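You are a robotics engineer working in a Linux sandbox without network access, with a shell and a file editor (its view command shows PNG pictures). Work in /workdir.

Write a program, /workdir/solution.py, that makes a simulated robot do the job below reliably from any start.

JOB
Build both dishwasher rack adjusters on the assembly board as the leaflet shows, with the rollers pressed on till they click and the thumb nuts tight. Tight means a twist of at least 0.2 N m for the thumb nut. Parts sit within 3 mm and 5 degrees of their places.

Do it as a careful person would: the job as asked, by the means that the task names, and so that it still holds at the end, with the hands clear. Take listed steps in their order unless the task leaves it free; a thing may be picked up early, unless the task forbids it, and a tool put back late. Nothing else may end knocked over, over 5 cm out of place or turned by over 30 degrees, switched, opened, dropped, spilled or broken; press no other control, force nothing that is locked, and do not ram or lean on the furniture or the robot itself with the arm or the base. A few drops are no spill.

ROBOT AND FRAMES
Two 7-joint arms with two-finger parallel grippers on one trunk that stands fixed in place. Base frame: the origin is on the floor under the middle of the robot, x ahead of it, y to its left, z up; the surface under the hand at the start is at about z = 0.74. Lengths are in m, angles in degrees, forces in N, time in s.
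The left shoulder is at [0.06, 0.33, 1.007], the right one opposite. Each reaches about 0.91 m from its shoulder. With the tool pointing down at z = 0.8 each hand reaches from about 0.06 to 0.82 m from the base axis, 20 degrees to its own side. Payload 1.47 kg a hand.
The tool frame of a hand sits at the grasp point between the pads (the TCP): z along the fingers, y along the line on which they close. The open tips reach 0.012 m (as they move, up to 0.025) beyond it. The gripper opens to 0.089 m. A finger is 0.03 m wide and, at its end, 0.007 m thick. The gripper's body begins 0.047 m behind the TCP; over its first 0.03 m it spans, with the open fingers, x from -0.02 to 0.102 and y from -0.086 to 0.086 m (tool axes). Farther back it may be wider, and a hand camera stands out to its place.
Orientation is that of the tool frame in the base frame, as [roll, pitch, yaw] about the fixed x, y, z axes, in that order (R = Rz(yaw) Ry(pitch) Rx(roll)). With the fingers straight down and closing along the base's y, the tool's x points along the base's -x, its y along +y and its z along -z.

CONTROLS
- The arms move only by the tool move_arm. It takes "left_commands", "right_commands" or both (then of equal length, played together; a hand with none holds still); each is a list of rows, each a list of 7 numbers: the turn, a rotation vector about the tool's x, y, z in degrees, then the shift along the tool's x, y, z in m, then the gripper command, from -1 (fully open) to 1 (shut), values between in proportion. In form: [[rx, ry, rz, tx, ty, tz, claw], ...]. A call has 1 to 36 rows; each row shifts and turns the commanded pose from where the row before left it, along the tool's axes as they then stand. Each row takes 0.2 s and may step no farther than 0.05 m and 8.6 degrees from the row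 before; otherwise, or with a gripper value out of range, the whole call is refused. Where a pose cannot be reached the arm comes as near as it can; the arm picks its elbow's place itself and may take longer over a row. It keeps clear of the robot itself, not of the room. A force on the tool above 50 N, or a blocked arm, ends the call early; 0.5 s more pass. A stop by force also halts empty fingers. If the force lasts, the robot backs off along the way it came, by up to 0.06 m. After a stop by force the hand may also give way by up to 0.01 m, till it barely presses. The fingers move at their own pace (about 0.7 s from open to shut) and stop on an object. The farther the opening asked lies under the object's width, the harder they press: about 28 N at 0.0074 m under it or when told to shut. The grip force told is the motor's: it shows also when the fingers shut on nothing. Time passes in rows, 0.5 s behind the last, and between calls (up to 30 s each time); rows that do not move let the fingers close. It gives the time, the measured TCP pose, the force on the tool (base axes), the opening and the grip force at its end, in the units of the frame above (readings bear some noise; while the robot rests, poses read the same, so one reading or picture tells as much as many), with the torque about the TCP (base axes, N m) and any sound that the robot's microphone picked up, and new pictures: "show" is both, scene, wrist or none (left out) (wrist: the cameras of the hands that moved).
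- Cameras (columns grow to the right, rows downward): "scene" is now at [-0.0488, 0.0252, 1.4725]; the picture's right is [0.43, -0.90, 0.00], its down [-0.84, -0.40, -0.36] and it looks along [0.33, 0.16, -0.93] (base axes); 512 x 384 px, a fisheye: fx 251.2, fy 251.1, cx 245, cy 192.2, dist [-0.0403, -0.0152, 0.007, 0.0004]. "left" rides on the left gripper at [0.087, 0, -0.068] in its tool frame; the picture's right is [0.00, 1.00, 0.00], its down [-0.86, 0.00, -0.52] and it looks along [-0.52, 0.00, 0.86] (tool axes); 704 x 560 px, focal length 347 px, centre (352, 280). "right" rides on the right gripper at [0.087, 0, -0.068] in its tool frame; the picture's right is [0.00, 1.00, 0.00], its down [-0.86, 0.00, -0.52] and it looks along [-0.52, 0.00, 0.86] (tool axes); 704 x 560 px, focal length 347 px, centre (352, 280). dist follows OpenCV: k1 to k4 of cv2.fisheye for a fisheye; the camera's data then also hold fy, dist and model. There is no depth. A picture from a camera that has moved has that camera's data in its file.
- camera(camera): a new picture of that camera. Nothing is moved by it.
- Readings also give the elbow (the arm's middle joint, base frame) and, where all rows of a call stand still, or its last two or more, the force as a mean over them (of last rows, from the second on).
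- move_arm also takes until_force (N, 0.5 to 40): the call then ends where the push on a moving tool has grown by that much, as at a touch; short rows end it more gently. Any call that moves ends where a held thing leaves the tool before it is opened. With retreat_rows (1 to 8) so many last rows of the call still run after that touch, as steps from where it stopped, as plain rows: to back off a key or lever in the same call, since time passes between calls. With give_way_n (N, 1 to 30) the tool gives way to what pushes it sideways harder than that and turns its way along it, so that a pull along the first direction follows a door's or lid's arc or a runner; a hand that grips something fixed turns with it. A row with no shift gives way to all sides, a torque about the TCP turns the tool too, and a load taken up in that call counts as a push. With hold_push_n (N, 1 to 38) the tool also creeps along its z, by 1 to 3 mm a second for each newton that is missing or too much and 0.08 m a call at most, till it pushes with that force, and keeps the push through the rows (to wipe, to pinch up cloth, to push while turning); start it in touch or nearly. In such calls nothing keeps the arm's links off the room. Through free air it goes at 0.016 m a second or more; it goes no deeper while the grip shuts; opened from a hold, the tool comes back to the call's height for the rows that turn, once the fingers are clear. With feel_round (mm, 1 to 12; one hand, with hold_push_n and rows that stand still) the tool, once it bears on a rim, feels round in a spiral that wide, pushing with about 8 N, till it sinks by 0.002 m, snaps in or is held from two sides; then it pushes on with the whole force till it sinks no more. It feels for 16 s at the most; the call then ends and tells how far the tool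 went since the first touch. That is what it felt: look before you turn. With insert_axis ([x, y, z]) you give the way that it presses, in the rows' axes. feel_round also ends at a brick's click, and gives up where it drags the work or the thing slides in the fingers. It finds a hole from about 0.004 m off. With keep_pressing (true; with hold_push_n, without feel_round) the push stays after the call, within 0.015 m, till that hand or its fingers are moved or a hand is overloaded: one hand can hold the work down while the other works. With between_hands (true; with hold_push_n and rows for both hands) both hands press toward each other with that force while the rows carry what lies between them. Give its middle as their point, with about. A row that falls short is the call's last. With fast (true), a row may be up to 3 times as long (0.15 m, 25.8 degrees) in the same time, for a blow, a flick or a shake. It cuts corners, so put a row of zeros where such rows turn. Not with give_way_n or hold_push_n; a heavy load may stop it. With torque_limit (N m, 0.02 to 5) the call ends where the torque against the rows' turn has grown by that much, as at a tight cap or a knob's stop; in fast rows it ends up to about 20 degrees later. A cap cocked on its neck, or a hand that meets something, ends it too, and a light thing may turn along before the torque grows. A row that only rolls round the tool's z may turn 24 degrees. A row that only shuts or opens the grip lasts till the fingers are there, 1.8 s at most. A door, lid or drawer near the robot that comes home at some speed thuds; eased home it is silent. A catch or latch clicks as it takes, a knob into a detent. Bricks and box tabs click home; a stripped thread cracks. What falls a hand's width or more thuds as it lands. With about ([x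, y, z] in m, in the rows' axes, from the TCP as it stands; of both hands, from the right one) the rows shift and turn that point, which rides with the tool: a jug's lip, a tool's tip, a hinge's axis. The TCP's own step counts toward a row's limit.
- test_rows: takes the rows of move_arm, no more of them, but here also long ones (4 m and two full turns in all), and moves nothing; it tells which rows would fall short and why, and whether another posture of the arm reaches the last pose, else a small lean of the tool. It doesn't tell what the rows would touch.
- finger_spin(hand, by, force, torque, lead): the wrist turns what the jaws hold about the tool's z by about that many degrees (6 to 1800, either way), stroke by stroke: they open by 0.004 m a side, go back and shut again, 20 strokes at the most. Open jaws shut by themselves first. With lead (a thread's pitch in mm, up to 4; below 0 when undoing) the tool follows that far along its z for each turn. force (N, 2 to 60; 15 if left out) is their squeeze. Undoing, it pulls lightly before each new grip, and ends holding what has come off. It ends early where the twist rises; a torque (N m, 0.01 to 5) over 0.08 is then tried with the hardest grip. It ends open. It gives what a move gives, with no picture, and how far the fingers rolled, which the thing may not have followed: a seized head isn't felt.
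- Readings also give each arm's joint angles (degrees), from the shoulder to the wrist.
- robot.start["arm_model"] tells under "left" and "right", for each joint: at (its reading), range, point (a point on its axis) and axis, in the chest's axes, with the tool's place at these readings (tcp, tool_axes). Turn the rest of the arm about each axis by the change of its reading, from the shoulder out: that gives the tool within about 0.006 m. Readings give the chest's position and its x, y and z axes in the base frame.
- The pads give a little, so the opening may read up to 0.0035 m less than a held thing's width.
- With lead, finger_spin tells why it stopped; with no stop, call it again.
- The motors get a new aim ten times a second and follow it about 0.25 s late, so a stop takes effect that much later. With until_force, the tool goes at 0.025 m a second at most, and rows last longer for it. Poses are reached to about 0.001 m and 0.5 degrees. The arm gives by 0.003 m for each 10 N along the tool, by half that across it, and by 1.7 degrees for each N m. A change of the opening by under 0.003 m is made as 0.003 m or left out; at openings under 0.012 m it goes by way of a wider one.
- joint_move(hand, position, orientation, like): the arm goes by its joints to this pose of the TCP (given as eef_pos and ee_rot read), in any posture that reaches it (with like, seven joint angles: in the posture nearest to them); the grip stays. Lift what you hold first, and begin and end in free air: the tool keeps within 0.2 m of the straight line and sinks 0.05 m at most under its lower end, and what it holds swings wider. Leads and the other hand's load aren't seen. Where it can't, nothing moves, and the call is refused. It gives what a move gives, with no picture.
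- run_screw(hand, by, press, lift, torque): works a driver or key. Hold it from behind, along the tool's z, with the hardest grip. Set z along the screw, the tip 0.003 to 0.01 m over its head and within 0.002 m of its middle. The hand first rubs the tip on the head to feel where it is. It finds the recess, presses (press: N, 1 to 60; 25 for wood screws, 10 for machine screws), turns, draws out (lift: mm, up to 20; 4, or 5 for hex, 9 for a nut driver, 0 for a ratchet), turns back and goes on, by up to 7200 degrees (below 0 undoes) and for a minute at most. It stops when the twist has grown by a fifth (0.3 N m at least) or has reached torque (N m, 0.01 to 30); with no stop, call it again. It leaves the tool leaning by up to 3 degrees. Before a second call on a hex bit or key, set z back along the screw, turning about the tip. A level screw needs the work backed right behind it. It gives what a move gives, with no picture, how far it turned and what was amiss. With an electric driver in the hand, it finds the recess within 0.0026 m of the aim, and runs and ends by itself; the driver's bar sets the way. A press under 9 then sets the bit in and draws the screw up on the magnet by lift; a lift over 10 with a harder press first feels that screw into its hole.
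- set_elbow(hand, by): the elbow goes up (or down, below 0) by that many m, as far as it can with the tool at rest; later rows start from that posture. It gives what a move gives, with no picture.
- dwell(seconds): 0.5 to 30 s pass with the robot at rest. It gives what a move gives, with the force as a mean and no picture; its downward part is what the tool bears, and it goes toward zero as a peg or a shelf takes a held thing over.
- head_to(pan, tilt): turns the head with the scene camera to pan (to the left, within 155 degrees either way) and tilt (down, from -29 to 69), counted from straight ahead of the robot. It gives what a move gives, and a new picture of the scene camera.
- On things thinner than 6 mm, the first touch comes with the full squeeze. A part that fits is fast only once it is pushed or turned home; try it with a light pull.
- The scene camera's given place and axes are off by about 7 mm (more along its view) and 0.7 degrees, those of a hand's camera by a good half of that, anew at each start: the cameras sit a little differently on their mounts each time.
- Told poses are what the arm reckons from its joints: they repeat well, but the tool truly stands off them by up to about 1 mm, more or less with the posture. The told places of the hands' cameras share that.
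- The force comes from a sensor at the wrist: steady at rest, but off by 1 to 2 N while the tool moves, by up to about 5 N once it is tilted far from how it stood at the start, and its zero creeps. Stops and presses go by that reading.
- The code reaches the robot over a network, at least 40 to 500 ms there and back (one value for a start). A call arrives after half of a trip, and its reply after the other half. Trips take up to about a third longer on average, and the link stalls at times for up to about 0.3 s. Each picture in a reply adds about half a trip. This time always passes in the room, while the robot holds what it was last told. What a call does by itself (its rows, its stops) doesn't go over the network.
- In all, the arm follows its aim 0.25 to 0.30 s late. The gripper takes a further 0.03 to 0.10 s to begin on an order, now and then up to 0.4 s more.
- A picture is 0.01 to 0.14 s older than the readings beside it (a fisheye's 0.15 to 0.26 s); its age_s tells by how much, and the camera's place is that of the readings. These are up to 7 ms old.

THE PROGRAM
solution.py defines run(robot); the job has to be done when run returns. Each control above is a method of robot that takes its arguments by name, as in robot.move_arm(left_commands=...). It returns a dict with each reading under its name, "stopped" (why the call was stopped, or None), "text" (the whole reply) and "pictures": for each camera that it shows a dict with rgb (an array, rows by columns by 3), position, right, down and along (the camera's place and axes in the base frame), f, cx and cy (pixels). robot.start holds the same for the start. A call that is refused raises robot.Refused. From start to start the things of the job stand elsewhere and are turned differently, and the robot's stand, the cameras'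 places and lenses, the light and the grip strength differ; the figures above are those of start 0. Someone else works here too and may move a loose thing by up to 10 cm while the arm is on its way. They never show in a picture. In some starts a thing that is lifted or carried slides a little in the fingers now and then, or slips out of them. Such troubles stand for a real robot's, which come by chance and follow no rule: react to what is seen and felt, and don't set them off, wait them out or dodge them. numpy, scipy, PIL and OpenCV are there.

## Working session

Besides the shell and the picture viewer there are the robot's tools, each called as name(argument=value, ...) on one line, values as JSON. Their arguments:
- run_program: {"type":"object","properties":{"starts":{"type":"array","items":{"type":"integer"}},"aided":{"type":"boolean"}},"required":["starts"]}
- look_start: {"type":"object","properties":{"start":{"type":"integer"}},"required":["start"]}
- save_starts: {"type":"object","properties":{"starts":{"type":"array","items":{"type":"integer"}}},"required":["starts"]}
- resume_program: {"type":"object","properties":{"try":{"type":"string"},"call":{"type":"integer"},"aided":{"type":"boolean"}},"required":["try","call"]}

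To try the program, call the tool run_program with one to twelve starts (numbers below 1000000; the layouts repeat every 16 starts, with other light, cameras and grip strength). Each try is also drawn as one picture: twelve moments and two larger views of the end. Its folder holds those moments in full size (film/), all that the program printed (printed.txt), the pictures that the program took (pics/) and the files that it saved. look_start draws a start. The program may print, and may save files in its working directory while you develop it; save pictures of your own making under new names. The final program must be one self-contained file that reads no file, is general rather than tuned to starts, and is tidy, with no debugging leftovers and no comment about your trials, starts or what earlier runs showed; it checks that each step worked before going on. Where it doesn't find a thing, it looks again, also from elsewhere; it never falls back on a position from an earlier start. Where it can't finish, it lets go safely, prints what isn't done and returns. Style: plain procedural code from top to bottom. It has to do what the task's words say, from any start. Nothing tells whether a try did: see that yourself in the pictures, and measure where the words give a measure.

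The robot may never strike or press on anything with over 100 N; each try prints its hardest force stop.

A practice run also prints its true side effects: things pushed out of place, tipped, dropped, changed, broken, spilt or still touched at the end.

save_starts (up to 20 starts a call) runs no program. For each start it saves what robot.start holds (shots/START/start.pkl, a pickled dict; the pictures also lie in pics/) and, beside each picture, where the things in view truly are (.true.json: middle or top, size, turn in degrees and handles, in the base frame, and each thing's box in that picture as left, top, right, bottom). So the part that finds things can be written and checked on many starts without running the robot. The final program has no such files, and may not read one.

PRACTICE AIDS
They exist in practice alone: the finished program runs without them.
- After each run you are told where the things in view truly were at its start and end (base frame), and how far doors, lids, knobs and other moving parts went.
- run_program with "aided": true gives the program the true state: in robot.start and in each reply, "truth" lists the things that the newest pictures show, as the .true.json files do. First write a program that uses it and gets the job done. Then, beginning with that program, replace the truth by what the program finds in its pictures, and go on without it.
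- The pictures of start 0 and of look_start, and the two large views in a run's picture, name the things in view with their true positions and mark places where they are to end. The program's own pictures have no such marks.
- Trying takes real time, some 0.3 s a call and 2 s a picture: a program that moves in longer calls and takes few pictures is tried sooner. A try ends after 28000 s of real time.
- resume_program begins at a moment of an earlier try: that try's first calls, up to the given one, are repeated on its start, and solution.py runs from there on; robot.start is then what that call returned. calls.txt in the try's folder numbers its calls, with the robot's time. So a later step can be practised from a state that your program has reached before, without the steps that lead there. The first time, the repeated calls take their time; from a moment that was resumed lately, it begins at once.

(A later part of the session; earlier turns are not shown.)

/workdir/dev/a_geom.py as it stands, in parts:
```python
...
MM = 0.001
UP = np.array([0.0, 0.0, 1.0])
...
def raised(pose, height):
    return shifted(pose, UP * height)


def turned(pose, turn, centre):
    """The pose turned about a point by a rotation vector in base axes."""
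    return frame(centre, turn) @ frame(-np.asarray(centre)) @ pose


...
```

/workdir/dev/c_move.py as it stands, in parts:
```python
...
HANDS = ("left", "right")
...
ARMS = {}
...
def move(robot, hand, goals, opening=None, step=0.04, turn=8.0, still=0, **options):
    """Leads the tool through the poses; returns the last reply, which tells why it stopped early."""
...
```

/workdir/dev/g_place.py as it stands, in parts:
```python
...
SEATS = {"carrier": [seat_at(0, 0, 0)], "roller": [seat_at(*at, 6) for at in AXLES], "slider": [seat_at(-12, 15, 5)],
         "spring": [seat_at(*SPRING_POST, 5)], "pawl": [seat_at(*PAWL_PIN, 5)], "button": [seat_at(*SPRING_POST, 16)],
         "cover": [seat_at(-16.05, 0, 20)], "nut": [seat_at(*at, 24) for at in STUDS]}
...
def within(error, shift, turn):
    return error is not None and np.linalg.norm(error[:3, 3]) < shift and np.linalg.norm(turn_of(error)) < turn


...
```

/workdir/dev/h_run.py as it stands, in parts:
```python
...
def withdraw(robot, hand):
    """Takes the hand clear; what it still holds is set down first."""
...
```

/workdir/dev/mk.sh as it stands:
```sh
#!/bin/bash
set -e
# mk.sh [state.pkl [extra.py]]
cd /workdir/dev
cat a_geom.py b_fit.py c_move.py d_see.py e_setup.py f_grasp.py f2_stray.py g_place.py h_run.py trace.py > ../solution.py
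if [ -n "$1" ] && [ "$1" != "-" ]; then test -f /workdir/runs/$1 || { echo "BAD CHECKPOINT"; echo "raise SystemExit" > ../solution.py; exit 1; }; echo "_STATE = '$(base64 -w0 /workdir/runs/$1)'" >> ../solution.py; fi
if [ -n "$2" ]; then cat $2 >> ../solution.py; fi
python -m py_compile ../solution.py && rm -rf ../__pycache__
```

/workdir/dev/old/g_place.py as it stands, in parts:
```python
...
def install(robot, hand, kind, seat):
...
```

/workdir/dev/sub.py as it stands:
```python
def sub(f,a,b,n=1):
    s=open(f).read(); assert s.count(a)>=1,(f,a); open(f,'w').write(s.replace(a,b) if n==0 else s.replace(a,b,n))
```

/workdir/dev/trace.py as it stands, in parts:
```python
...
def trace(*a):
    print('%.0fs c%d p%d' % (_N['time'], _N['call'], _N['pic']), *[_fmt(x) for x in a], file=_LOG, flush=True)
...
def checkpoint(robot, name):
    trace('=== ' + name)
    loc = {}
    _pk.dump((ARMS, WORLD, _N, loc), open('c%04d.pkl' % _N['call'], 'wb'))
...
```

```bash
cd /workdir/dev; cat f_grasp.py f2_stray.py
```

```text
# ---------------------------------------------------------------- taking and carrying a part

# Where the pads hold each kind (mm): the point between them, the width there, the heights at which the fingers may
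# end, the height over its seat at which the part is let go, and the height at which it meets its pin or channel.
GRIPS = {
    "carrier": {"at": (28.5, -14), "width": 11, "lows": (12,), "drop": 0, "entry": 10},
    "roller": {"at": (0, 0), "width": 30.2, "lows": (1, 9), "drop": 1.5, "entry": 12},
    "slider": {"at": (0, -2.3), "width": 18.4, "lows": (7.2,), "drop": 0, "entry": 6},
    "pawl": {"at": (0, 0), "width": 14, "lows": (9.5,), "drop": 5.5, "entry": 14},
    "spring": {"at": (0, 0), "width": 11.6, "lows": (4,), "drop": 11.5, "entry": 18},
    "button": {"at": (0, 0), "width": 15.2, "lows": (5, 9), "drop": 0, "entry": 7},
    "cover": {"at": (-2, 15), "width": 11.6, "lows": (5.5,), "drop": 0, "entry": 16},
    "nut": {"at": (0, 0), "width": 25.8, "lows": (14.5,), "drop": 6.5, "entry": 12},
}
CRAMPED = 9.0


def standing(hand):
    """The board and all that has been built on it, as (kind, pose)."""
    parts = [("board", ARMS[hand]["board"])]
    for arm in ARMS.values():
        parts += [(kind, arm["station"] @ seat) for kind, seat in arm["built"]]
    return parts


def obstacles(hand, but=None):
    """All known things on the desk, as (kind, pose)."""
    return standing(hand) + [part for arm in ARMS.values() for part in [("tray", arm["tray"])] + arm["loose"]
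                             if part[1] is not but]


def columns(parts, near, within=0.06):
    """The solids of these parts that rise above a point near it, each drawn down to the desk, as one shape."""
    planes = [np.array([[0, 0, 1, 1 - WORLD["desk"]]])]
    for shape, pose in shapes_of(parts):
        for solid in shape["solids"]:
            corners = carry(pose, solid["corners"])
            gap = np.maximum(corners.min(0) - near, near - corners.max(0))[:2]
            if gap.max() < within and corners[:, 2].max() > near[2] + 0.2 * MM:
                hull = ConvexHull(np.vstack([corners, corners * (1, 1, 0)]))
                planes.append(np.unique(hull.equations.round(6), axis=0))
    return {"planes": np.vstack(planes), "first": np.cumsum([0] + [len(p) for p in planes[:-1]])}


def finger_points(opening, length=48):
    x, back, out, side = (grid.ravel() for grid in np.meshgrid(
        np.linspace(-15.5, 15.5, 11), (0, 3, 7, 12, 19, 28, 37, 48), (0, 0.5, 1), (-1, 1)))
    thickness = np.interp(back, (0, 36, 37, 48), (7.5, 12.2, 20, 28))
    points = np.stack([x * MM, side * (opening / 2 + out * thickness * MM), tip_depth(opening) - back * MM], 1)
    return points[((back == 0) | (out == 1) | (np.abs(x) > 15)) & (back <= length)]


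def clearance(shape, tool, opening):
    """How far the fingers and the lower side of the gripper's body keep off the shape."""
    body = [(x, y, z) for x, z in ((-0.02, -0.047), (-0.02, -0.062), (-0.03, -0.08)) for y in np.linspace(-0.086, 0.086, 13)]
    return depth_outside(shape, carry(tool, np.vstack([finger_points(opening), body]))).min()


def pinch_pose(point, width, yaw, tilt, rise=2.5 * MM, lead=15.5 * MM):
    """The tool pose at which the pads close on the vertical through this point, their lowest corner at its height.

    That corner stays behind the point by lead, or by less where the tilted tips would gain more than rise till there.
    """
    lead = min(lead, max(rise / np.tan(np.radians(tilt) + 1e-6), 5 * MM))
    pose = tool_pose((0, 0, 0), yaw, tilt)
    return shifted(pose, point - carry(pose, (-0.0155, 0, tip_depth(width))) - carry(flat(0, 0, 0, yaw), (lead, 0, 0)))


def holds_on(kind, part, low, tilt):
    """The tool poses that grip the part; beside the slider there is just room for a corner of the pads on the pawl."""
    point, width = carry(part, np.array([*GRIPS[kind]["at"], low]) * MM), GRIPS[kind]["width"] * MM
    if kind == "pawl":
        rise = 6 * MM * np.tan(np.radians(tilt))
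        return [pinch_pose(point - rise * UP, width, yaw_of(part) - 6, tilt, rise, 6 * MM)]
    return [pinch_pose(point, width, yaw, tilt) for yaw in (range(-90, 91, 10) if kind in ROUND else [yaw_of(part)])]


def yaw_of_tool(tool):
    return np.degrees(np.arctan2(tool[0, 1], -tool[1, 1]))


def reach_cost(hand, tool):
    spare = min(spare_reach(hand, raised(tool, height)) for height in (0, 0.04))
    if spare < 0.004 or abs(yaw_of_tool(tool)) > 135:
        return np.inf
    return (yaw_of_tool(tool) / 100) ** 2 + max(0, 1 - spare / 0.02)


def rate_stance(hand, tool, width, around, gaps):
    """The cost of the fingers standing at this pose, the pose, and the best opening that frees the part there."""
    cost = reach_cost(hand, tool)
    if cost == np.inf:
        return cost, tool, width
    shut = clearance(around, tool, width)
    room, opening = max((min(shut, clearance(around, tool, width + 2 * gap), gap + 0.0015), width + 2 * gap)
                        for gap in np.array(gaps) * MM)
    return cost + max(0, 3.5 - room / MM) ** 2 / 4 + CRAMPED * (room < 0), tool, min(opening, OPEN)


def plan_grasp(hand, kind, part, seat):
    """The best way to hold this part so that the arm reaches it and its seat and the fingers have room at both."""
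    grip, things = GRIPS[kind], obstacles(hand, part)
    width = grip["width"] * MM
    ends = [(part, columns(things, part[:3, 3], 0.08), (2, 3.5, 5)),
            (raised(seat, grip["drop"] * MM), columns(things, seat[:3, 3], 0.08), (2, 3) if width > 0.0125 else (6,))]
    best = {"cost": np.inf, "cramped": True, "part": part}
    for low, tilt in itertools.product(grip["lows"], (10, 15, 5, 20, 0, 25, 30, 35)):
        cost = abs(tilt - (0 if kind == "nut" else 10)) / 12 + grip["lows"].index(low)
        if cost >= best["cost"]:
            continue
        pick, place = (min((rate_stance(hand, tool, width, around, gaps) for tool in holds_on(kind, pose, low, tilt)),
                           key=lambda rated: rated[0]) for pose, around, gaps in ends)
        if cost + pick[0] + place[0] < best["cost"]:
            best.update(cost=cost + pick[0] + place[0], cramped=pick[0] > CRAMPED, low=low,
                        pick=pick[1], open=pick[2], place=place[1], free=place[2])
    trace("plan", kind, best["cost"], best["cramped"], *([best["low"], 180 - lean_of(best["pick"]), yaw_of_tool(best["pick"]), yaw_of_tool(best["place"]), best["open"], best["free"]] if "pick" in best else []))
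    return best


def lower(robot, hand, goal, force=3.0, step=0.0012):
    """Goes down to the goal unless something is in the way; returns the height at which it ended or touched."""
    arm = ARMS[hand]
    reply = move(robot, hand, [aim_for(hand, goal)], step=step, until_force=force)
    height = arm["pose"][2, 3] - goal[2, 3]
    trace("lower", bool(reply["stopped"]), (arm["pose"][:3, 3] - goal[:3, 3]) / MM, arm["force"], sounds(reply))
    if reply["stopped"]:
        rest(robot, hand)
        arm["aim"] = raised(arm["aim"], aim_for(hand, arm["pose"])[2, 3] - arm["aim"][2, 3])
    return height


def lift(robot, hand, height):
    return move(robot, hand, [raised(ARMS[hand]["aim"], height)], step=0.01)


def let_go(robot, hand, opening, height=0.035):
    set_opening(robot, hand, min(opening, OPEN))
    lift(robot, hand, height)


def close_on(robot, hand, pick, opening, height, slack):
    """Comes down from this height and shuts the fingers, unless they are stopped more than slack too high."""
    above = raised(pick, height)
    move(robot, hand, [above], opening=opening, still=2)
    steer(robot, hand, above, 0.8 * MM, 2)
    if not arrived(hand, above) or lower(robot, hand, pick, step=0.002) > slack:
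        return False
    set_opening(robot, hand, 0.0)
    trace("shut", ARMS[hand]["opening"], ARMS[hand]["grip"], ARMS[hand]["force"], ARMS[hand]["joints"])
    return not empty(hand)


def empty(hand):
    return ARMS[hand]["opening"] < 0.005


def holds(hand, kind):
    return -0.004 < ARMS[hand]["opening"] - GRIPS[kind]["width"] * MM < 0.002


def haul(robot, hand, kind, grip, goal):
    """Carries the part that sits in the hand at this pose to the goal, a little above all that lies on the way."""
    arm = ARMS[hand]
    load = np.vstack([carry(grip, SHAPES[kind]["corners"]), finger_points(arm["opening"], 0)])
    points = np.vstack([carry(pose, shape["points"]) for shape, pose in shapes_of(obstacles(hand))])
    path, height = [], arm["aim"][2, 3]
    for pose in [arm["aim"]] + between(arm["aim"], goal, 0.03, 8):
        spots = carry(pose, load)
        near = np.all((points > spots.min(0) - 0.035) & (points < spots.max(0) + 0.035), axis=1, where=[True, True, False])
        floor = max(points[near, 2].max(initial=0) + 0.012, WORLD["desk"] + 0.042)
        height = max(height, pose[2, 3] + floor - spots[:, 2].min())
        path.append(within_reach(hand, raised(pose, height - pose[2, 3])))
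    width = arm["opening"]
    move(robot, hand, [raised(arm["aim"], min(0.015, path[0][2, 3] - arm["aim"][2, 3]))], step=0.005, still=1)
    for goals in (path, [goal]):
        sag = 0.015 if arm["opening"] < width - 2 * MM else 0.0
        if not empty(hand):
            move(robot, hand, [within_reach(hand, raised(pose, sag)) for pose in goals], step=0.03, still=2)
    trace("hauled", kind, arm["opening"], arm["force"])


# ---------------------------------------------------------------- parts that have strayed or tipped over

STEEP = 70.0
LOOK_ALIKE = {"spring": ("carrier", "roller", "button"), "carrier": ("roller", "spring"), "button": ("carrier",),
              "slider": ("nut",), "nut": ("slider",)}
HANDLES = {"carrier": drum(*STUDS[0], 10, 20, 5.5)["corners"], "cover": SHAPES["cover"]["solids"][1]["corners"],
           "nut": SHAPES["nut"]["solids"][2]["corners"]}


def patches(view, kind, known):
    """The patches of about the size and colour of this kind, as (middle pixel, mask)."""
    shape = SHAPES[kind]
    found = []
    for blob in blobs(view, kind, known):
        if kind == "spring":
            blob = cv2.fillConvexPoly(np.uint8(blob), cv2.convexHull(cv2.findNonZero(np.uint8(blob))), 1) > 0
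        pixel = np.argwhere(blob).mean(0)[::-1]
        point = on_level(view, pixel, WORLD["desk"] + 0.015)
        area = max(silhouette(view, [(shape, frame(point - shape["middle"]))]).sum(), 1)
        if 0.25 < blob.sum() / area < 2.2:
            found = [other for other in found if not np.any(other[1] & blob)] + [(pixel, blob)]
    return found


def close_up(view, blob, point, span, known):
    """A small picture round the point with a weight for each pixel: 1 on the patch, -1 off it, 0 where unknown."""
    zoom = 40 * np.linalg.norm(point - view["camera"][:3, 3]) / (span * view["f"])
    shift = 40 - zoom * project(view, point)
    weights = (2.0 * blob - 1) * (1 - finger_mask(view, 4)) * (1 - silhouette(view, known))
    weights = cv2.warpAffine(weights, np.column_stack([zoom * np.eye(2), shift]), (80, 80))
    return dict(view, f=zoom * view["f"], centre=zoom * view["centre"] + shift, rgb=weights / (1 + np.sum(weights[weights > 0])))


def any_pose(views, masks, hand, kind, point, known):
    """The pose, however turned, at which a part of this kind best covers the masks, and how well it fits."""
    shape = SHAPES[kind]
    small = [close_up(view, mask, point, 1.7 * np.linalg.norm(shape["corners"] - shape["middle"], axis=1).max(), known)
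             for view, mask in zip(views, masks)]

    floor = min(ground(hand, point + offset) for offset in circle(0, 0, 0, shape["radius"] / MM, 8)[0])

    def sunk(pose):
        return max(floor - carry(pose, shape["corners"])[:, 2].min(), 0)

    def cover(pose):
        covered = [np.sum(view["rgb"] * silhouette(view, [(shape, pose)])) for view in small]
        return np.mean(covered) - max(sunk(pose) - MM, 0) / 0.01

    middle, random = shape["middle"], np.random.default_rng(0)
    poses = [flat(*point, yaw) @ frame(turn=(0, lean, 0)) @ flat(0, 0, 0, spin) @ frame(-middle)
             for lean in np.linspace(0, 180, 9)
             for yaw in np.linspace(0, 360, int(16 * np.sin(np.radians(lean))) + 1, endpoint=False)
             for spin in ((0,) if kind in ROUND else range(0, 360, 15))]
    seeds, results = [], []
    for pose in sorted((raised(pose, sunk(pose)) for pose in poses), key=cover, reverse=True):
        if len(seeds) < 10 and all(np.linalg.norm(turn_of(pose @ inverse(seed))) > 40 for seed in seeds):
            seeds.append(pose)
    for pose in seeds:
        score = cover(pose)
        for size in np.geomspace(1, 0.1, 300):
            step = random.normal(size=6) * size * (random.random(6) < 0.4)
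            trial = shifted(turned(pose, 12 * step[3:], carry(pose, middle)), 3 * MM * step[:3])
            trial_score = cover(trial)
            if trial_score > score:
                pose, score = trial, trial_score
        resting = raised(pose, ground(hand, point) - carry(pose, shape["corners"])[:, 2].min())
        for guess in (pose, resting):
            pose, support = fit(views, shape, guess, (2, 2, 2, 5, 5, 5), shapes_of(obstacles(hand)), 4)
            results.append((pose, support + cover(pose) + 0.02 * pose[2, 2]))
            trace("    candidate", support, cover(pose), score, lean_of(pose), carry(pose, middle))
    return max(results, key=lambda result: result[1])


def bore_shows(views, roller):
    """Whether the roller's upper end, as the pose has it, shows the dark bore of its underside."""
    shades = [[np.median(sample(view["hsv"][..., 2], project(view, carry(roller, circle(0, 0, 15.6, radius, 12)[0]))[None]))
               for radius in (2, 8)]
              for view in views if roller[:3, 2] @ (view["camera"] - roller)[:3, 3] > 0.05]
    return any(inner < 0.5 * outer for inner, outer in shades)


def right_side_up(views, kind, pose):
    """Of the two poses in which a part with like outlines at both ends fits the pictures, the one to go by."""
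    if kind not in ("slider", "spring", "roller"):
        return pose
    poses = [pose, turned(pose, 180 * pose[:3, 1], carry(pose, SHAPES[kind]["middle"]))]
    return max(poses, key=lambda pose: pose[:3, 2] @ (0.3, 0, 1) + 0.5 * pose[0, 0] * (kind == "slider")
               - 3 * (kind == "roller" and bore_shows(views, pose)))


def examine(robot, hand, kind, point, known):
    """Looks at a patch from three sides; returns the pose of the part that it shows, or None."""
    views, pixels, masks = [], [], []
    trace("examining", WORLD.update(examining=point) or point)
    for yaw, tilt in ((0, 45), (70, 5), (-70, 5)):
        view = look_at(robot, hand, point, 0.17, yaw, tilt)
        near = [(np.linalg.norm(pixel - project(view, point)), pixel, mask) for pixel, mask in patches(view, kind, known)]
        distance, pixel, mask = min(near, key=lambda patch: patch[0], default=(np.inf, None, None))
        if distance < 0.25 * view["f"]:
            views, pixels, masks = views + [view], pixels + [pixel], masks + [mask]
    if len(views) < 2:
        return None
    levels = [np.array([on_level(view, pixel, WORLD["desk"] + height) for view, pixel in zip(views, pixels)])
              for height in np.arange(0.005, 0.07, 0.001)]
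    point = min(levels, key=lambda points: points.var(0).sum()).mean(0)
    pose, score = any_pose(views, masks, hand, kind, point, known)
    trace("examined", kind, len(views), score, point, pose[:3, 3], lean_of(pose), yaw_of(pose))
    return right_side_up(views, kind, pose) if score > 1.0 else None


def hunt(robot, hand, kind, last):
    """Looks for a part that was last known at this pose, from there outward; returns its pose or None."""
    arm = ARMS[hand]
    known = shapes_of(part for part in obstacles(hand) if part[0] in (kind, *LOOK_ALIKE.get(kind, ())))
    known.append((SHAPES["board pins"], arm["board"]))
    places = [carry(arm["board"], (x, y * SIDE[hand], 0)) for x in (-0.14, 0.04) for y in (0.04, 0.22, 0.4)]
    places.sort(key=lambda place: np.linalg.norm(place - last[:3, 3]))
    tried = []
    for place in [last[:3, 3]] + places:
        view = look_at(robot, hand, (*place[:2], WORLD["desk"] + 0.015), 0.24)
        points = [on_level(view, pixel, WORLD["desk"] + 0.02) for pixel, _ in patches(view, kind, known)]
        for point in sorted(points, key=lambda point: np.linalg.norm(point - last[:3, 3]))[:3]:
            in_range = np.all(np.abs(carry(inverse(arm["board"]), point)[:2] - (-0.02, 0.22 * SIDE[hand])) < (0.19, 0.3))
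            if in_range and all(np.linalg.norm(point - other) > 0.02 for other in tried):
                tried.append(point)
                pose = examine(robot, hand, kind, point, known)
                if pose is not None:
                    return pose
    return None


def heading(kind, pose):
    """The hand's yaw for the usual grip on the part or, if it has tipped, for righting it; None if any will do."""
    lean = lean_of(pose)
    if kind in ROUND and not 35 < lean < 145:
        return None
    axis = pose[:3, 0 if lean <= 35 else 2 if lean < 145 else 1]
    return np.degrees(np.arctan2(axis[1], axis[0]))


def plan_pinch(hand, kind, part, failed=()):
    """The best way to get hold of a part however it lies, unlike those that failed: cost, tool pose and opening."""
    corners = carry(part, HANDLES.get(kind, SHAPES[kind]["corners"]))
    middle = corners.mean(0)
    bottom = max(corners[:, 2].min(), ground(hand, middle))
    around = columns(obstacles(hand), np.array([*middle[:2], bottom - 0.003]), 0.08)
    wanted, tipped = heading(kind, part), lean_of(part) > 35
    stances = []
    for number, yaw in enumerate(range(-90, 91, 15) if wanted is None else wrap(wanted + np.arange(0, 360, 90))):
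        ahead = flat(0, 0, 0, yaw)
        spread = carry(inverse(ahead), corners)
        depth, width, height = np.ptp(spread, axis=0)
        point = carry(ahead, (spread.min(0) + spread.max(0)) / 2 * (1, 1, 0))
        highest = height / 2 - MM if kind in ROUND and wanted is not None else height - 3.5 * MM
        for tilt, low in itertools.product((0, 10, 20, 30, 40), np.arange(MM, highest, 2 * MM)):
            tool = pinch_pose(point + UP * (bottom + low), width, yaw, tilt, lead=min(depth / 2 + 2 * MM, 15.5 * MM))
            cost, tool, opening = rate_stance(hand, tool, width, around, (2, 4, 7))
            cost += 3 * (wanted is not None and number > 0 or tipped and tilt > 0) + tilt / 20 + 6 * (low / height) ** 2
            cost += 4 * sum(np.linalg.norm(turn_of(tool @ inverse(other))) < 25 for other in failed)
            stances.append((cost + 100 * (width > OPEN - 0.006), tool, opening))
    return min(stances, key=lambda stance: stance[0])


def plan_release(hand, kind, grip):
    """A tool pose that sets the held part on a free place of the tray, better to be taken and as upright as may be."""
    arm = ARMS[hand]
    tilt = 180 - lean_of(arm["aim"])
    upright = (np.degrees(np.arctan2(grip[0, 2], -grip[2, 2])) + 140) % 360 - 140
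    if abs(grip[1, 2]) < 0.6 and -35 < upright and (upright < STEEP + 35 or tilt < 6):
        tilt = np.clip(upright, 0, STEEP)
    steep = tilt > 40
    outline = carry(grip, SHAPES[kind]["points"][::2])
    load = np.vstack([carry(grip, SHAPES[kind]["corners"]), finger_points(arm["opening"], 0)])
    choices = []
    for yaw in (0,) if steep else range(-105, 106, 15):
        tool = tool_pose((0, 0, 0), yaw, tilt)
        tool = shifted(tool, -carry(tool @ grip, SHAPES[kind]["middle"]))
        tool = raised(tool, -carry(tool, load)[:, 2].min())
        after = heading(kind, tool @ grip) or 0.0
        for x, y in itertools.product(np.arange(-0.13, 0.131, 0.01), np.arange(-0.09, 0.091, 0.01)):
            place = shifted(tool, carry(arm["tray"], (x, y, 0)))
            cost = (after / 70) ** 2 + ((x + 0.07) / 0.15) ** 2 + (y / (0.04 if steep else 0.15)) ** 2
            choices.append((cost + reach_cost(hand, place), place))
    around = columns(obstacles(hand), arm["tray"][:3, 3], 0.25)
    best = (np.inf, None)
    for cost, place in sorted(choices, key=lambda choice: choice[0]):
        if cost >= best[0]:
            break
        room = depth_outside(around, carry(place, outline) * (1, 1, 0) + UP * arm["tray"][2, 3]).min()
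        cost += max(0, 1 - room / 0.025) ** 2 * 6 + 50 * (room < 0.002)
        if cost < best[0]:
            cost += max(0, 5 - clearance(around, place, arm["opening"] + 0.012) / MM) ** 2
            best = min(best, (cost, place), key=lambda choice: choice[0])
    trace("release", kind, best[0], upright, tilt, yaw_of_tool(best[1]), carry(inverse(arm["tray"]), carry(best[1] @ grip, SHAPES[kind]["middle"])) / MM)
    return best[1]


def lay_down(robot, hand, kind, grip):
    """Sets the held part down on the tray; tells whether it stayed in the fingers till there."""
    arm = ARMS[hand]
    place = plan_release(hand, kind, grip)
    over_place = tool_pose(place[:3, 3] + 0.05 * UP, yaw_of_tool(place), 180 - lean_of(arm["aim"]))
    haul(robot, hand, kind, grip, over_place)
    if not empty(hand):
        move(robot, hand, [raised(place, 0.05), raised(place, 0.008)], step=0.02, turn=6, still=2)
    kept = not empty(hand)
    if kept:
        lower(robot, hand, raised(place, -0.008))
    arm["last"] = arm["pose"] @ grip
    let_go(robot, hand, max(arm["opening"] + 0.012, 0.024), 0.05)
    if lean_of(arm["aim"]) < 140:
        go_home(robot, hand)
    return kept


def relay(robot, hand, kind, part, failed):
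    """Takes a part however it lies and lays it better; a hold that doesn't work is added to the failed ones."""
    cost, pick, opening = plan_pinch(hand, kind, part, failed)
    trace("pinch", kind, cost, 180 - lean_of(pick), yaw_of_tool(pick), opening, pick[:3, 3])
    if cost > 100:
        raise RuntimeError("a %s lies where the %s hand can't take it" % (kind, hand))
    ARMS[hand]["last"] = part
    height = carry(part, SHAPES[kind]["corners"])[:, 2].max() - carry(pick, finger_points(opening, 0))[:, 2].min()
    travel(robot, hand, raised(pick, height + 0.02), opening)
    if not close_on(robot, hand, pick, opening, height + 0.004, 0.004):
        let_go(robot, hand, opening)
    elif lay_down(robot, hand, kind, inverse(ARMS[hand]["pose"]) @ part):
        return
    failed.append(pick)


def make_room(robot, hand, kind, part):
    """Lays the loose parts that crowd this one somewhere else."""
    arm, corners = ARMS[hand], carry(part, SHAPES[kind]["corners"])
    for other, pose in arm["loose"]:
        if depth_outside(SHAPES[other], carry(inverse(pose), corners)).min() < 0.012:
            trace("## make room", other)
            rest_of_them = [loose for loose in arm["loose"] if loose[1] is not pose]
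            arm["loose"] = rest_of_them + [(kind, part)]
            relay(robot, hand, other, pose, [])
            arm["loose"] = rest_of_them + [(other, levelled(arm["last"], arm["tray"]))]


def missing(hand, kind):
    arm = ARMS[hand]
    return [other for other, _ in arm["loose"]].count(kind) < arm["needed"].count(kind)


def restock(robot, hand, kind, seat):
    """Finds a missing part and rights it till it lies ready to be taken."""
    arm, failed = ARMS[hand], []
    for _ in range(12):
        part = hunt(robot, hand, kind, arm["last"])
        if part is None:
            find_tray(robot, hand)
            survey(robot, hand)
            return
        level = flat(*part[:2, 3], ground(hand, part[:3, 3]), 0 if kind in ROUND else yaw_of(part))
        if (lean_of(part) < (15 if kind in ROUND else 5) and abs(part[2, 3] - level[2, 3]) < 0.003
                and not plan_grasp(hand, kind, level, arm["station"] @ seat)["cramped"]):
            arm["loose"].append((kind, level))
            return
        if plan_pinch(hand, kind, part, failed)[0] > CRAMPED:
            make_room(robot, hand, kind, part)
        relay(robot, hand, kind, part, failed)


def fetch(robot, hand, kind, seat):
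    """Picks up a part of this kind for this seat; returns the plan with the part's pose in the hand, or None."""
    arm, shape = ARMS[hand], SHAPES[kind]
    plans = [plan_grasp(hand, kind, pose, arm["station"] @ seat) for other, pose in arm["loose"] if other == kind]
    if not plans:
        raise RuntimeError("no %s for the %s adjuster is to be found" % (kind, hand))
    plan = min(plans, key=lambda plan: plan["cost"])
    arm["last"] = plan["part"]
    if not plan["cramped"]:
        travel(robot, hand, raised(plan["pick"], 0.035), min(OPEN, plan["open"] + 0.03))
        arm["loose"] = note_parts(look(robot, hand), arm["loose"], hand, ())
    part = min((pose for other, pose in arm["loose"] if other == kind and apart(pose, plan["part"]) < 0.01),
               key=lambda pose: apart(pose, plan["part"]), default=None)
    arm["loose"] = [other for other in arm["loose"] if other[1] is not part]
    if part is None or plan["cramped"]:
        return None
    trace("seen", kind, (part[:3, 3] - plan["part"][:3, 3]) / MM, yaw_of(part) - yaw_of(plan["part"]))
    pick = part @ inverse(plan["part"]) @ plan["pick"]
    height = shape["height"] - plan["low"] * MM + 0.003
    if not (close_on(robot, hand, pick, plan["open"], height, 0.0015) and holds(hand, kind)):
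        let_go(robot, hand, plan["open"])
        return None
    view = look(robot, hand)
    guess = shifted(part, view["tool"][:3, 1] * ((view["tool"][:3, 3] - pick[:3, 3]) @ view["tool"][:3, 1]))
    seen, support = fit([view], shape, guess, (1, 1, 0.1, 0.1, 0.1, 0.01 if kind in ROUND else 1.5))
    trace("gripped", support, (seen[:3, 3] - part[:3, 3]) / MM, turn_of(seen @ inverse(part)))
    return dict(plan, support=support, grip=inverse(view["tool"]) @ (seen if support > 0.5 else guess))
```

```bash
cd /workdir/dev; cat g_place.py h_run.py trace.py
```

```text
# ---------------------------------------------------------------- putting a part in its place

def seat_at(x, y, z):
    return flat(x * MM, y * MM, z * MM)


SEATS = {"carrier": [seat_at(0, 0, 0)], "roller": [seat_at(*at, 6) for at in AXLES], "slider": [seat_at(-12, 15, 5)],
         "spring": [seat_at(*SPRING_POST, 5)], "pawl": [seat_at(*PAWL_PIN, 5)], "button": [seat_at(*SPRING_POST, 16)],
         "cover": [seat_at(-16.05, 0, 20)], "nut": [seat_at(*at, 24) for at in STUDS]}


def outline_of(hand):
    """The pose of this hand's carrier if it lies exactly in its printed outline."""
    return ARMS[hand]["board"] @ seat_at(0, STATIONS[hand], 0)


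def note_board(hand, board):
    change = levelled(board, ARMS[hand]["board"]) @ inverse(ARMS[hand]["board"])
    for arm in ARMS.values():
        arm["board"], arm["station"] = change @ arm["board"], change @ arm["station"]


def find_station(view, hand, extra=()):
    """Follows the board and this hand's carrier in the picture; returns the station as seen there, or None."""
    arm = ARMS[hand]
    board, support = arm["board"], 0.0
    for spread, reach in (((4, 4, 0.1, 0.02, 0.02, 1.5), 12), ((1, 1, 0.3, 0.05, 0.05, 0.4), 4)):
        change = board @ inverse(arm["board"])
        others = [(shape, change @ pose) for shape, pose in shapes_of(standing(hand)[1:])] + list(extra)
        board, support = fit([view], SHAPES["board"], board, spread, others, reach)
    trace("  board", support, (board[:3, 3] - arm["board"][:3, 3]) / MM, yaw_of(board) - yaw_of(arm["board"]))
    if support < 0.45:
        return None
    note_board(hand, board)
    if not arm["built"]:
        return board @ seat_at(0, STATIONS[hand], 0)
    pins = carry(outline_of(hand), (0.053, 0, 0))
    guesses = [arm["station"]] + [turned(outline_of(hand), UP * yaw, pins) for yaw in (0, -1.5, 1.5)]
    assembly = joined([(SHAPES[kind], seat[:3, 3]) for kind, seat in arm["built"]])
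    station, support = best_fit([view], assembly, guesses, (0.7, 0.7, 0.3, 0.05, 0.05, 0.7), extra, pivot=pins)
    others = shapes_of((kind, station @ seat) for kind, seat in arm["built"][1:]) + list(extra)
    carrier, borne_out = fit([view], SHAPES["carrier"], station, (0.4, 0.4, 0.2, 0.03, 0.03, 0.2), others, 2.5)
    trace("  station", support, borne_out, (carrier[:3, 3] - station[:3, 3]) / MM, (station[:3, 3] - arm["station"][:3, 3]) / MM, yaw_of(carrier) - yaw_of(outline_of(hand)))
    if support < 0.45:
        return None
    station = carrier if borne_out > 0.5 else station
    arm["station"] = levelled(station, arm["station"])
    return station


def regain_station(robot, hand):
    """Looks for the station from above, wherever the board has got to."""
    views = []
    for y in (0.0, 0.1, -0.08):
        views.append(look_at(robot, hand, carry(ARMS[hand]["board"], (0, y * SIDE[hand], 0)), 0.27))
        if find_station(views[-1], hand) is not None:
            return
        board = find_slab(views, "board", ARMS[hand]["board"][2, 3], (-0.5, 0.5))[0]
        board, support = fit(views, SHAPES["board"], board, (6, 6, 0.1, 0.02, 0.02, 2), reach=16)
        if support > 0.35:
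            note_board(hand, board)
    raise RuntimeError("the %s carrier is not to be seen on the board" % hand)


def in_hand(view, kind, plan):
    """The pose of the held part in the picture, and whether it has slid since it was gripped."""
    shape, guess = SHAPES[kind], view["tool"] @ plan["grip"]
    pinch = carry(guess, np.array([*GRIPS[kind]["at"], plan["low"] + 4]) * MM)
    spin = 0.01 if kind in ROUND else 2 if kind == "carrier" else 0.3
    options = {"axes": flat(0, 0, 0, yaw_of_tool(view["tool"])), "pivot": pinch}
    held, support = fit([view], shape, guess, (0.5, 0.3, 0.15, 0.3, 0.5, spin), **options)
    moved = np.linalg.norm((carry(held @ inverse(guess), pinch) - pinch) * (0.5, 0.5, 1))
    trace("  held", kind, plan["support"], support, moved / MM, turn_of(held @ inverse(guess)))
    if (plan["support"] < 0.6 or support > 0.68 * plan["support"]) and moved < 0.8 * MM and lean_of(held) < 2:
        return held if support > 0.5 else guess, False
    guesses = [raised(turned(guess, angle * view["tool"][:3, 1], pinch), -slide)
               for angle in (0, -12, 12, -28, 28) for slide in (0, 0.004, 0.009)]
    slid, better = best_fit([view], shape, guesses, (2, 0.3, 2, 0.5, 5, spin), **options)
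    trace("## slid", better, (slid[:3, 3] - guess[:3, 3]) / MM, turn_of(slid @ inverse(guess)))
    return slid if better > support + 0.15 else held, True


def work_in(robot, hand, goal, slack, overrun):
    """Lowers the held part till the tool is within slack of the goal, feeling round lightly wherever it catches."""
    radius, lowest = 1.0 * MM, np.inf
    while radius < 3 * MM and not empty(hand):
        height = lower(robot, hand, raised(goal, -overrun)) - overrun
        if height < slack:
            return True
        radius = 1.0 * MM if height < lowest - 2 * MM else radius + 0.45 * MM
        lowest = min(lowest, height)
        middle = aim_for(hand, raised(goal, height - 2 * MM))
        move(robot, hand, circles(middle, [radius] * 8) + [middle], still=1)
    return False


def bring(robot, hand, kind, plan, seat, wary):
    """Carries the held part to its seat, works it in and lets go; else lays it down. Tells whether it went in."""
    arm, grip, station = ARMS[hand], plan["grip"], ARMS[hand]["station"]
    entry, drop = GRIPS[kind]["entry"] * MM, GRIPS[kind]["drop"] * MM
    haul(robot, hand, kind, grip, raised(plan["place"], entry + 0.008 - drop))
    for _ in range(2):
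        if empty(hand):
            break
        view = look(robot, hand)
        held, slid = in_hand(view, kind, plan)
        station = find_station(view, hand, [(SHAPES[kind], held)])
        if wary and (slid or station is None):
            grip = inverse(view["tool"]) @ held
            break
        goal = (arm["station"] if station is None else station) @ seat
        turn = 0.0 if kind in ROUND else wrap(yaw_of(goal) - yaw_of(held))
        tool = shifted(turned(view["tool"], UP * turn, held[:3, 3]), goal[:3, 3] - held[:3, 3])
        steer(robot, hand, raised(tool, entry + 2.5 * MM))
        if work_in(robot, hand, raised(tool, drop), 2 * MM, 0 if drop else MM):
            trace("down", kind, (arm["pose"][:3, 3] - tool[:3, 3]) / MM, arm["force"])
            arm["last"] = goal
            set_opening(robot, hand, plan["free"])
            return True
        move(robot, hand, [aim_for(hand, raised(tool, entry + 0.008))], step=0.005, still=2)
    trace("## not in", kind, arm["opening"], station is None)
    if empty(hand):
        arm["last"] = arm["pose"] @ grip
        let_go(robot, hand, plan["free"])
    else:
        lay_down(robot, hand, kind, grip)
    if station is None:
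        regain_station(robot, hand)
    return False


def seat_error(views, hand, kind, seat):
    """How the part lies in its seat's frame, or None if the pictures don't show it there."""
    shape, place = SHAPES[kind], ARMS[hand]["station"] @ seat
    guesses = [raised(place, height * MM) for height in ((0, 3, 6) if kind == "pawl" else (0,))]
    spread = (1, 1, 2, 2, 2, 0.01 if kind in ROUND else 4)
    seen, support = best_fit(views, shape, guesses, spread, shapes_of(standing(hand)[1:]))
    covered = [colour_mask(view, COLOURS[kind])[silhouette(view, [(shape, seen)]) > finger_mask(view, 3)]
               for view in views]
    trace("placed", kind, support, np.concatenate(covered).mean(), (inverse(place) @ seen)[:3, 3] / MM, turn_of(inverse(place) @ seen))
    if support > (0.3 if kind == "button" else 0.5) and np.concatenate(covered).mean() > 0.4:
        return inverse(place) @ seen
    return None


def within(error, shift, turn):
    return error is not None and np.linalg.norm(error[:3, 3]) < shift and np.linalg.norm(turn_of(error)) < turn


def glance(robot, hand, kind, seat):
    """The part's error in its seat as seen between the opened fingers."""
    move(robot, hand, [], opening=0.06, still=3)
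    view = look(robot, hand)
    find_station(view, hand, [(SHAPES[kind], ARMS[hand]["station"] @ seat)])
    return seat_error([view], hand, kind, seat)


def touching(hand, point):
    """The pose at which the shut finger tips, turned as they now are, bear on this point."""
    turn = frame((0, 0, 0), turn_of(ARMS[hand]["pose"]))
    return shifted(turn, point - carry(turn, (-0.0155 if lean_of(turn) < 177.5 else 0, 0, tip_depth(0))))


def straighten_pawl(robot, hand, seat, error, overrun):
    """The pawl may swing as it slides down its pin; the finger tips draw the end of its arm back into line."""
    arm, end = ARMS[hand], np.array([-22, 0, 14]) * MM
    above, place = arm["aim"], arm["station"] @ seat
    touch = touching(hand, carry(place @ error, end))
    move(robot, hand, [aim_for(hand, raised(touch, 0.008))], opening=0.0, still=4)
    lower(robot, hand, raised(touch, -0.004))
    pressing = raised(arm["aim"], -MM)
    way = np.radians(yaw_of(error)) * 22 * MM + np.copysign(overrun, yaw_of(error))
    drawn = shifted(pressing, way * place[:3, 1])
    move(robot, hand, [pressing, pressing, drawn], step=0.5 * MM, still=2)
    trace("## drawn", (drawn - pressing)[:3, 3] / MM, (arm["pose"] - touch)[:3, 3] / MM, arm["force"])
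    move(robot, hand, [raised(drawn, 0.005), above], step=0.005)


def check_seat(robot, hand, kind, seat):
    """Looks whether the part sits in its seat, from further sides if the first picture doesn't show that."""
    error = glance(robot, hand, kind, seat)
    for overrun in np.arange(1.2, 4.0, 0.6) * MM:
        if kind == "pawl" and error is not None and not within(error, 2 * MM, 3):
            straighten_pawl(robot, hand, seat, error, overrun)
            error = glance(robot, hand, kind, seat)
    if not within(error, 2.5 * MM, 4.5):
        point = (ARMS[hand]["station"] @ seat)[:3, 3]
        views = [look_at(robot, hand, point, 0.16, yaw, tilt) for yaw, tilt in ((0, 40), (70, 5), (-70, 5))]
        error = seat_error(views, hand, kind, seat)
    return within(error, 2.5 * MM, 4.5)


def press_roller(robot, hand, seat):
    """Presses on the roller with the shut finger tips; tells whether it snapped onto its axle."""
    arm = ARMS[hand]
    touch = touching(hand, carry(arm["station"] @ seat, UP * SHAPES["roller"]["height"]))
    move(robot, hand, [aim_for(hand, raised(touch, 0.008))], opening=0.0, still=4)
    for force in (22, 34):
        if "snap" not in WORLD["heard"]:
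            lower(robot, hand, raised(touch, -0.03), force, 0.0015)
    trace("pressed", WORLD["heard"], (arm["pose"][:3, 3] - touch[:3, 3]) / MM, arm["force"])
    move(robot, hand, [raised(touch, 0.03)], step=0.01)
    return "snap" in WORLD["heard"]


# ---------------------------------------------------------------- screwing a nut down

PITCH = 1.0 * MM
THREAD = 6 * MM
TIGHT = 0.2
NUT_FREE = 0.034


def nut_hold(nut, yaw, tilt):
    return pinch_pose(carry(nut, 0.0145 * UP), GRIPS["nut"]["width"] * MM, yaw, tilt, rise=5 * MM)


def stroke_range(hand, nut):
    """A tilt at which the hand can swing far round the nut, and the yaws at which a stroke begins and ends."""
    choices = []
    for tilt in range(0, 36, 5):
        yaws = [yaw for yaw in range(-90, 91, 5) if spare_reach(hand, nut_hold(nut, yaw, tilt)) > 0.01]
        if yaws:
            choices.append((yaws[-1] - yaws[0] - 3 * tilt, tilt, yaws[-1], yaws[0]))
    return max(choices)[1:]


def swing(robot, hand, nut, tilt, yaw, shift=(0, 0, 0), opening=None, **options):
    """Turns the hand round the nut's axis to this yaw, adding the shift on the way; the fingers move first."""
    arm = ARMS[hand]
    start, turn = yaw_of_tool(arm["aim"]), 24 if options.get("fast") else 8
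    poses = [aim_for(hand, shifted(nut_hold(nut, start + share * (yaw - start), tilt), share * np.array(shift)))
             for share in np.linspace(0, 1, int(1.2 * abs(yaw - start) / turn) + 2)[1:]]
    return move(robot, hand, [arm["aim"]] * (opening is not None) + poses, opening, turn=turn, still=2, **options)


def twist_on(hand, nut):
    """The twist that the nut takes from the hand."""
    arm = ARMS[hand]
    return (arm["moment"] + np.cross(arm["pose"][:3, 3] - nut[:3, 3], arm["force"]))[2]


def tighten(robot, hand, nut, tilt, first, last):
    """Twists the snug nut in small steps till it is well tight or the pads slip; returns the greatest twist."""
    swing(robot, hand, nut, tilt, first)
    idle, twists = twist_on(hand, nut), [0.0]
    set_opening(robot, hand, 0.0)
    for yaw in range(first - 4, last - 1, -4):
        swing(robot, hand, nut, tilt, yaw)
        twists.append(twist_on(hand, nut) - idle)
        if twists[-1] > 1.5 * TIGHT or max(twists) > max(1.2 * TIGHT, 1.2 * twists[-1]):
            break
    trace("twists", idle, np.array(twists), ARMS[hand]["grip"], ARMS[hand]["force"])
    return max(twists)


def homeward(hand, nut):
    """A small shift that leans the strokes against any creeping of the loose board."""
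    arm = ARMS[hand]
    back = (arm["home"] @ inverse(arm["board"]) @ nut - nut)[:3, 3]
    return back / max(1.0, np.linalg.norm(back) / (2.5 * MM))


def screw_down(robot, hand, seat):
    """Runs the nut down its stud stroke by stroke and tightens it; tells whether there was a nut to turn."""
    arm = ARMS[hand]
    nut = raised(arm["station"] @ seat, THREAD)
    tilt, first, last = stroke_range(hand, nut)
    middle = (first + last) // 2
    trace("strokes", tilt, first, last)
    move(robot, hand, [nut_hold(nut, yaw_of_tool(arm["aim"]), tilt)], opening=NUT_FREE)
    turns, snug, twists = 0.0, False, []
    for count in range(90):
        start = min(first, middle + 24) if snug else first
        swing(robot, hand, nut, tilt, start, opening=NUT_FREE, fast=True)
        if snug or count % 2 == 0:
            note_offset(hand, 0.5)
            find_station(look(robot, hand), hand, [(SHAPES["nut"], nut)])
        nut = raised(arm["station"] @ seat, max(THREAD - turns * PITCH, 0))
        if snug:
            twists.append(tighten(robot, hand, nut, tilt, start, max(last, middle - 24)))
            snug = twists[-1] > 0.5 * TIGHT
        else:
            shift = homeward(hand, nut) - MM * UP
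            snug = bool(swing(robot, hand, nut, tilt, last, shift, 0.0, fast=True, torque_limit=0.15)["stopped"])
        turns += (start - yaw_of_tool(arm["pose"])) / 360
        trace("  stroke", turns, snug, arm["force"], twist_on(hand, nut), arm["opening"], (arm["pose"][:3, 3] - nut_hold(nut, yaw_of_tool(arm["pose"]), tilt)[:3, 3]) / MM, arm["joints"])
        if empty(hand):
            return False
        if max(twists, default=0) > (1.2 if len(twists) < 4 else 1.05) * TIGHT:
            set_opening(robot, hand, NUT_FREE)
            return True
        if turns > 15 or len(twists) > 8:
            break
    raise RuntimeError("a nut of the %s adjuster doesn't get tight" % hand)


def square_up(robot, hand, seat):
    """Tightening turns the carrier as far as its pins let it; this draws it back into its outline by a nut."""
    arm = ARMS[hand]
    for _ in range(3):
        swing(robot, hand, arm["station"] @ seat, 10, 0)
        note_offset(hand, 0.5)
        find_station(look(robot, hand), hand)
        nut, goal = arm["station"] @ seat, outline_of(hand) @ seat
        trace("square", (goal[:3, 3] - nut[:3, 3]) / MM)
        if apart(nut, goal) < 1.2 * MM:
            return
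        move(robot, hand, [aim_for(hand, nut_hold(nut, 0, 10))], still=1)
        set_opening(robot, hand, 0.0)
        move(robot, hand, [aim_for(hand, nut_hold(goal, 0, 10))], step=MM, still=2)
        steer(robot, hand, nut_hold(goal, 0, 10))
        set_opening(robot, hand, NUT_FREE)
        arm["station"] = outline_of(hand)


# ---------------------------------------------------------------- the job

def set_up(robot):
    WORLD.update(desk=0.74, middle=0.0, heard="")
    for hand in HANDS:
        ARMS[hand] = {"claw": -1.0, "correction": np.eye(4), "offset": np.eye(4), "built": [], "loose": [],
                      "needed": [kind for kind, seats in SEATS.items() for _ in seats]}
    take_readings(robot.start)
    for hand, arm in ARMS.items():
        arm["aim"] = arm["pose"]
    for hand, arm in ARMS.items():
        take_posture(robot, hand)
        rest(robot, hand, 4)
        arm["mount"] = inverse(arm["pose"]) @ told_camera(robot.camera(camera=hand)["pictures"][hand])
    board = find_board(robot)
    WORLD["middle"] = board[1, 3]
    withdraw(robot, "right")
    for hand, arm in ARMS.items():
        calibrate(robot, hand, board)
        arm["station"], arm["home"] = outline_of(hand), arm["board"]
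        find_tray(robot, hand)
        survey(robot, hand)
        travel(robot, hand, rest_pose(hand))


def fasten(robot, hand, kind, seat):
    """Finishes a part that has been let go on its seat; tells whether it is then as it should be."""
    if kind == "nut":
        return screw_down(robot, hand, seat)
    lift(robot, hand, 0.035)
    return press_roller(robot, hand, seat) if kind == "roller" else check_seat(robot, hand, kind, seat)


def install(robot, hand, kind, seat):
    """Fits one part, trying again from wherever it has got to when a step doesn't work."""
    arm = ARMS[hand]
    arm["last"] = arm["tray"]
    for attempt in range(10):
        if missing(hand, kind):
            trace("## restock", kind)
            restock(robot, hand, kind, seat)
        plan = fetch(robot, hand, kind, seat)
        WORLD["heard"] = ""
        if plan and bring(robot, hand, kind, plan, seat, wary=attempt % 4 < 3) and fasten(robot, hand, kind, seat):
            break
    else:
        raise RuntimeError("the %s of the %s adjuster doesn't go in" % (kind, hand))
    arm["built"].append((kind, seat))
    arm["needed"].remove(kind)
    if not arm["needed"]:
        square_up(robot, hand, seat)
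    if kind == "nut":
        go_home(robot, hand)


def withdraw(robot, hand):
    """Takes the hand clear; what it still holds is set down first."""
    arm = ARMS[hand]
    if arm["claw"] == 1 and not empty(hand):
        lower(robot, hand, raised(arm["aim"], WORLD["desk"] - arm["aim"][2, 3]), step=0.004)
        let_go(robot, hand, arm["opening"] + 0.008)
    if apart(arm["aim"], rest_pose(hand)) > 0.01:
        travel(robot, hand, rest_pose(hand))


def steps():
    """The leaflet's steps in their order, as (hand, kind, seat)."""
    order = [(hand, kind) for kind in ("carrier", "roller") for hand in HANDS]
    order += [("left", kind) for kind in ("slider", "spring", "pawl", "button", "cover", "nut")]
    order += [("right", kind) for kind in ("slider", "pawl", "spring", "button", "cover", "nut")]
    return [(hand, kind, seat) for hand, kind in order for seat in SEATS[kind]]


def work(robot, to_do):
    while to_do:
        hand, kind, seat = to_do[0]
        checkpoint(robot, "begin %s %s" % (hand, kind))
        withdraw(robot, "left" if hand == "right" else "right")
        install(robot, hand, kind, seat)
        to_do.pop(0)


def run(robot):
    to_do = steps()
    try:
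        set_up(robot)
        work(robot, to_do)
        print("Both adjusters are built.")
    except (RuntimeError, robot.Refused) as trouble:
        trace("## stopped", _tb.format_exc())
        print("Stopped:", trouble)
        print("Not done:", ", ".join("%s %s" % step[:2] for step in to_do))
    for hand in HANDS:
        withdraw(robot, hand)
    trace("=== done")


import pickle as _pk, base64 as _b64, traceback as _tb, sys as _sys
np.set_printoptions(precision=4, suppress=True, linewidth=250)
_look, _run = look, run
_N = {'pic': 0, 'time': 0.0, 'call': 0}
_LOG = open('trace.txt', 'w')
def _fmt(x):
    if isinstance(x, (float, np.floating)): return '%.4g' % x
    if isinstance(x, np.ndarray): return '[' + ' '.join(('%.4f' if np.abs(x).max() < 1.0 and np.abs(x).max() > 0.5 and abs(x[-1]) > 0.7 else '%.2f') % v for v in x.ravel()) + ']'
    return str(x)
def trace(*a):
    print('%.0fs c%d p%d' % (_N['time'], _N['call'], _N['pic']), *[_fmt(x) for x in a], file=_LOG, flush=True)
def sounds(reply):
    return [l for l in reply['text'].split('\n') if l.startswith('heard')]
def checkpoint(robot, name):
    trace('=== ' + name)
    loc = {}
    _pk.dump((ARMS, WORLD, _N, loc), open('c%04d.pkl' % _N['call'], 'wb'))
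def look(robot, hand, *a, **k):
    v = _look(robot, hand, *a, **k)
    _N['pic'] += 1
    d = {k: v[k] for k in ('f', 'centre', 'told', 'camera', 'tool')}
    d['opening'] = ARMS[hand]['opening']; d['time'] = _N['time']
    d['jpg'] = cv2.imencode('.jpg', v['rgb'][:, :, ::-1], [cv2.IMWRITE_JPEG_QUALITY, 95, cv2.IMWRITE_JPEG_SAMPLING_FACTOR, cv2.IMWRITE_JPEG_SAMPLING_FACTOR_444])[1]
    d['ARMS'] = ARMS; d['WORLD'] = WORLD
    _pk.dump(d, open('v%03d.pkl' % _N['pic'], 'wb'))
    return v
class _Proxy:
    def __init__(self, robot):
        self._r = robot; self.start = robot.start; self.Refused = robot.Refused; self._t = open('replies.txt', 'w')
    def __getattr__(self, name):
        def call(**k):
            _N['call'] += 1
            r = getattr(self._r, name)(**k)
            _N['time'] = r.get('time_s', _N['time'])
            print('## c%d' % _N['call'], name, {a: (len(b) if 'commands' in a else b) for a, b in k.items()}, '\n' + r['text'], file=self._t, flush=True)
            if name != 'camera' and (sounds(r) or (r.get('stopped') and 'until_force' not in k)): trace('!!', name, r.get('stopped'), sounds(r))
            return r
        return call
def run(robot):
    robot = _Proxy(robot)
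    try:
        if _STATE:
            a, w, n, loc = _pk.loads(_b64.b64decode(_STATE))
            ARMS.update(a); WORLD.update(w); _N.update(n); WORLD.setdefault('heard', ''); WORLD.setdefault('middle', ARMS['left']['board'][1, 3])
            for arm in ARMS.values():
                arm.setdefault('home', arm['board'])
                if np.shape(arm.get('offset')) != (4, 4): arm['offset'] = np.eye(4)
            resumed(robot, loc)
        else:
            _run(robot)
    except Exception:
        trace(_tb.format_exc()); print(_tb.format_exc()[-600:])
def remaining():
    return [(h, k, s) for h, k, s in steps() if not any(k == o and np.allclose(s, p) for o, p in ARMS[h]["built"])]
def resumed(robot, loc):
    work(robot, remaining())
    for hand in HANDS: withdraw(robot, hand)
    trace("=== done")
_STATE = None
```

```bash
cd /workdir/dev; python - <<'E'
from sub import sub
sub('g_place.py','''        if kind == "pawl" and error is not None and not within(error, 2 * MM, 3):
''','''        if kind == "pawl" and within(error, 2.5 * MM, 30) and not within(error, 2.5 * MM, 3):
''')
E
cat > xpawl2.py <<'E'
_bring = bring
_ONCE = set()
def bring(robot, hand, kind, plan, seat, wary):
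    if kind != 'pawl' or hand in _ONCE:
        return _bring(robot, hand, kind, plan, seat, wary)
    _ONCE.add(hand)
    _set = set_opening
    def so(robot, hand, opening):
        arm = ARMS[hand]
        move(robot, hand, [raised(arm['aim'], 0.0035), raised(turned(arm['aim'], UP * 8, (arm['station'] @ seat)[:3, 3]), 0.0035)], turn=2, still=2)
        return _set(robot, hand, opening)
    globals()['set_opening'] = so; trace('## push')
    ok = _bring(robot, hand, kind, plan, seat, wary)
    globals()['set_opening'] = _set
    return ok
def work(robot, to_do):
    for hand in HANDS:
        withdraw(robot, "left" if hand == "right" else "right")
        for kind in ('carrier', 'slider') + (('spring', 'pawl') if hand == 'left' else ('pawl',)):
            checkpoint(robot, "begin %s %s" % (hand, kind))
            install(robot, hand, kind, SEATS[kind][0])
        trace('## result True')
E
./mk.sh - xpawl2.py
```

```text
(no output)
```

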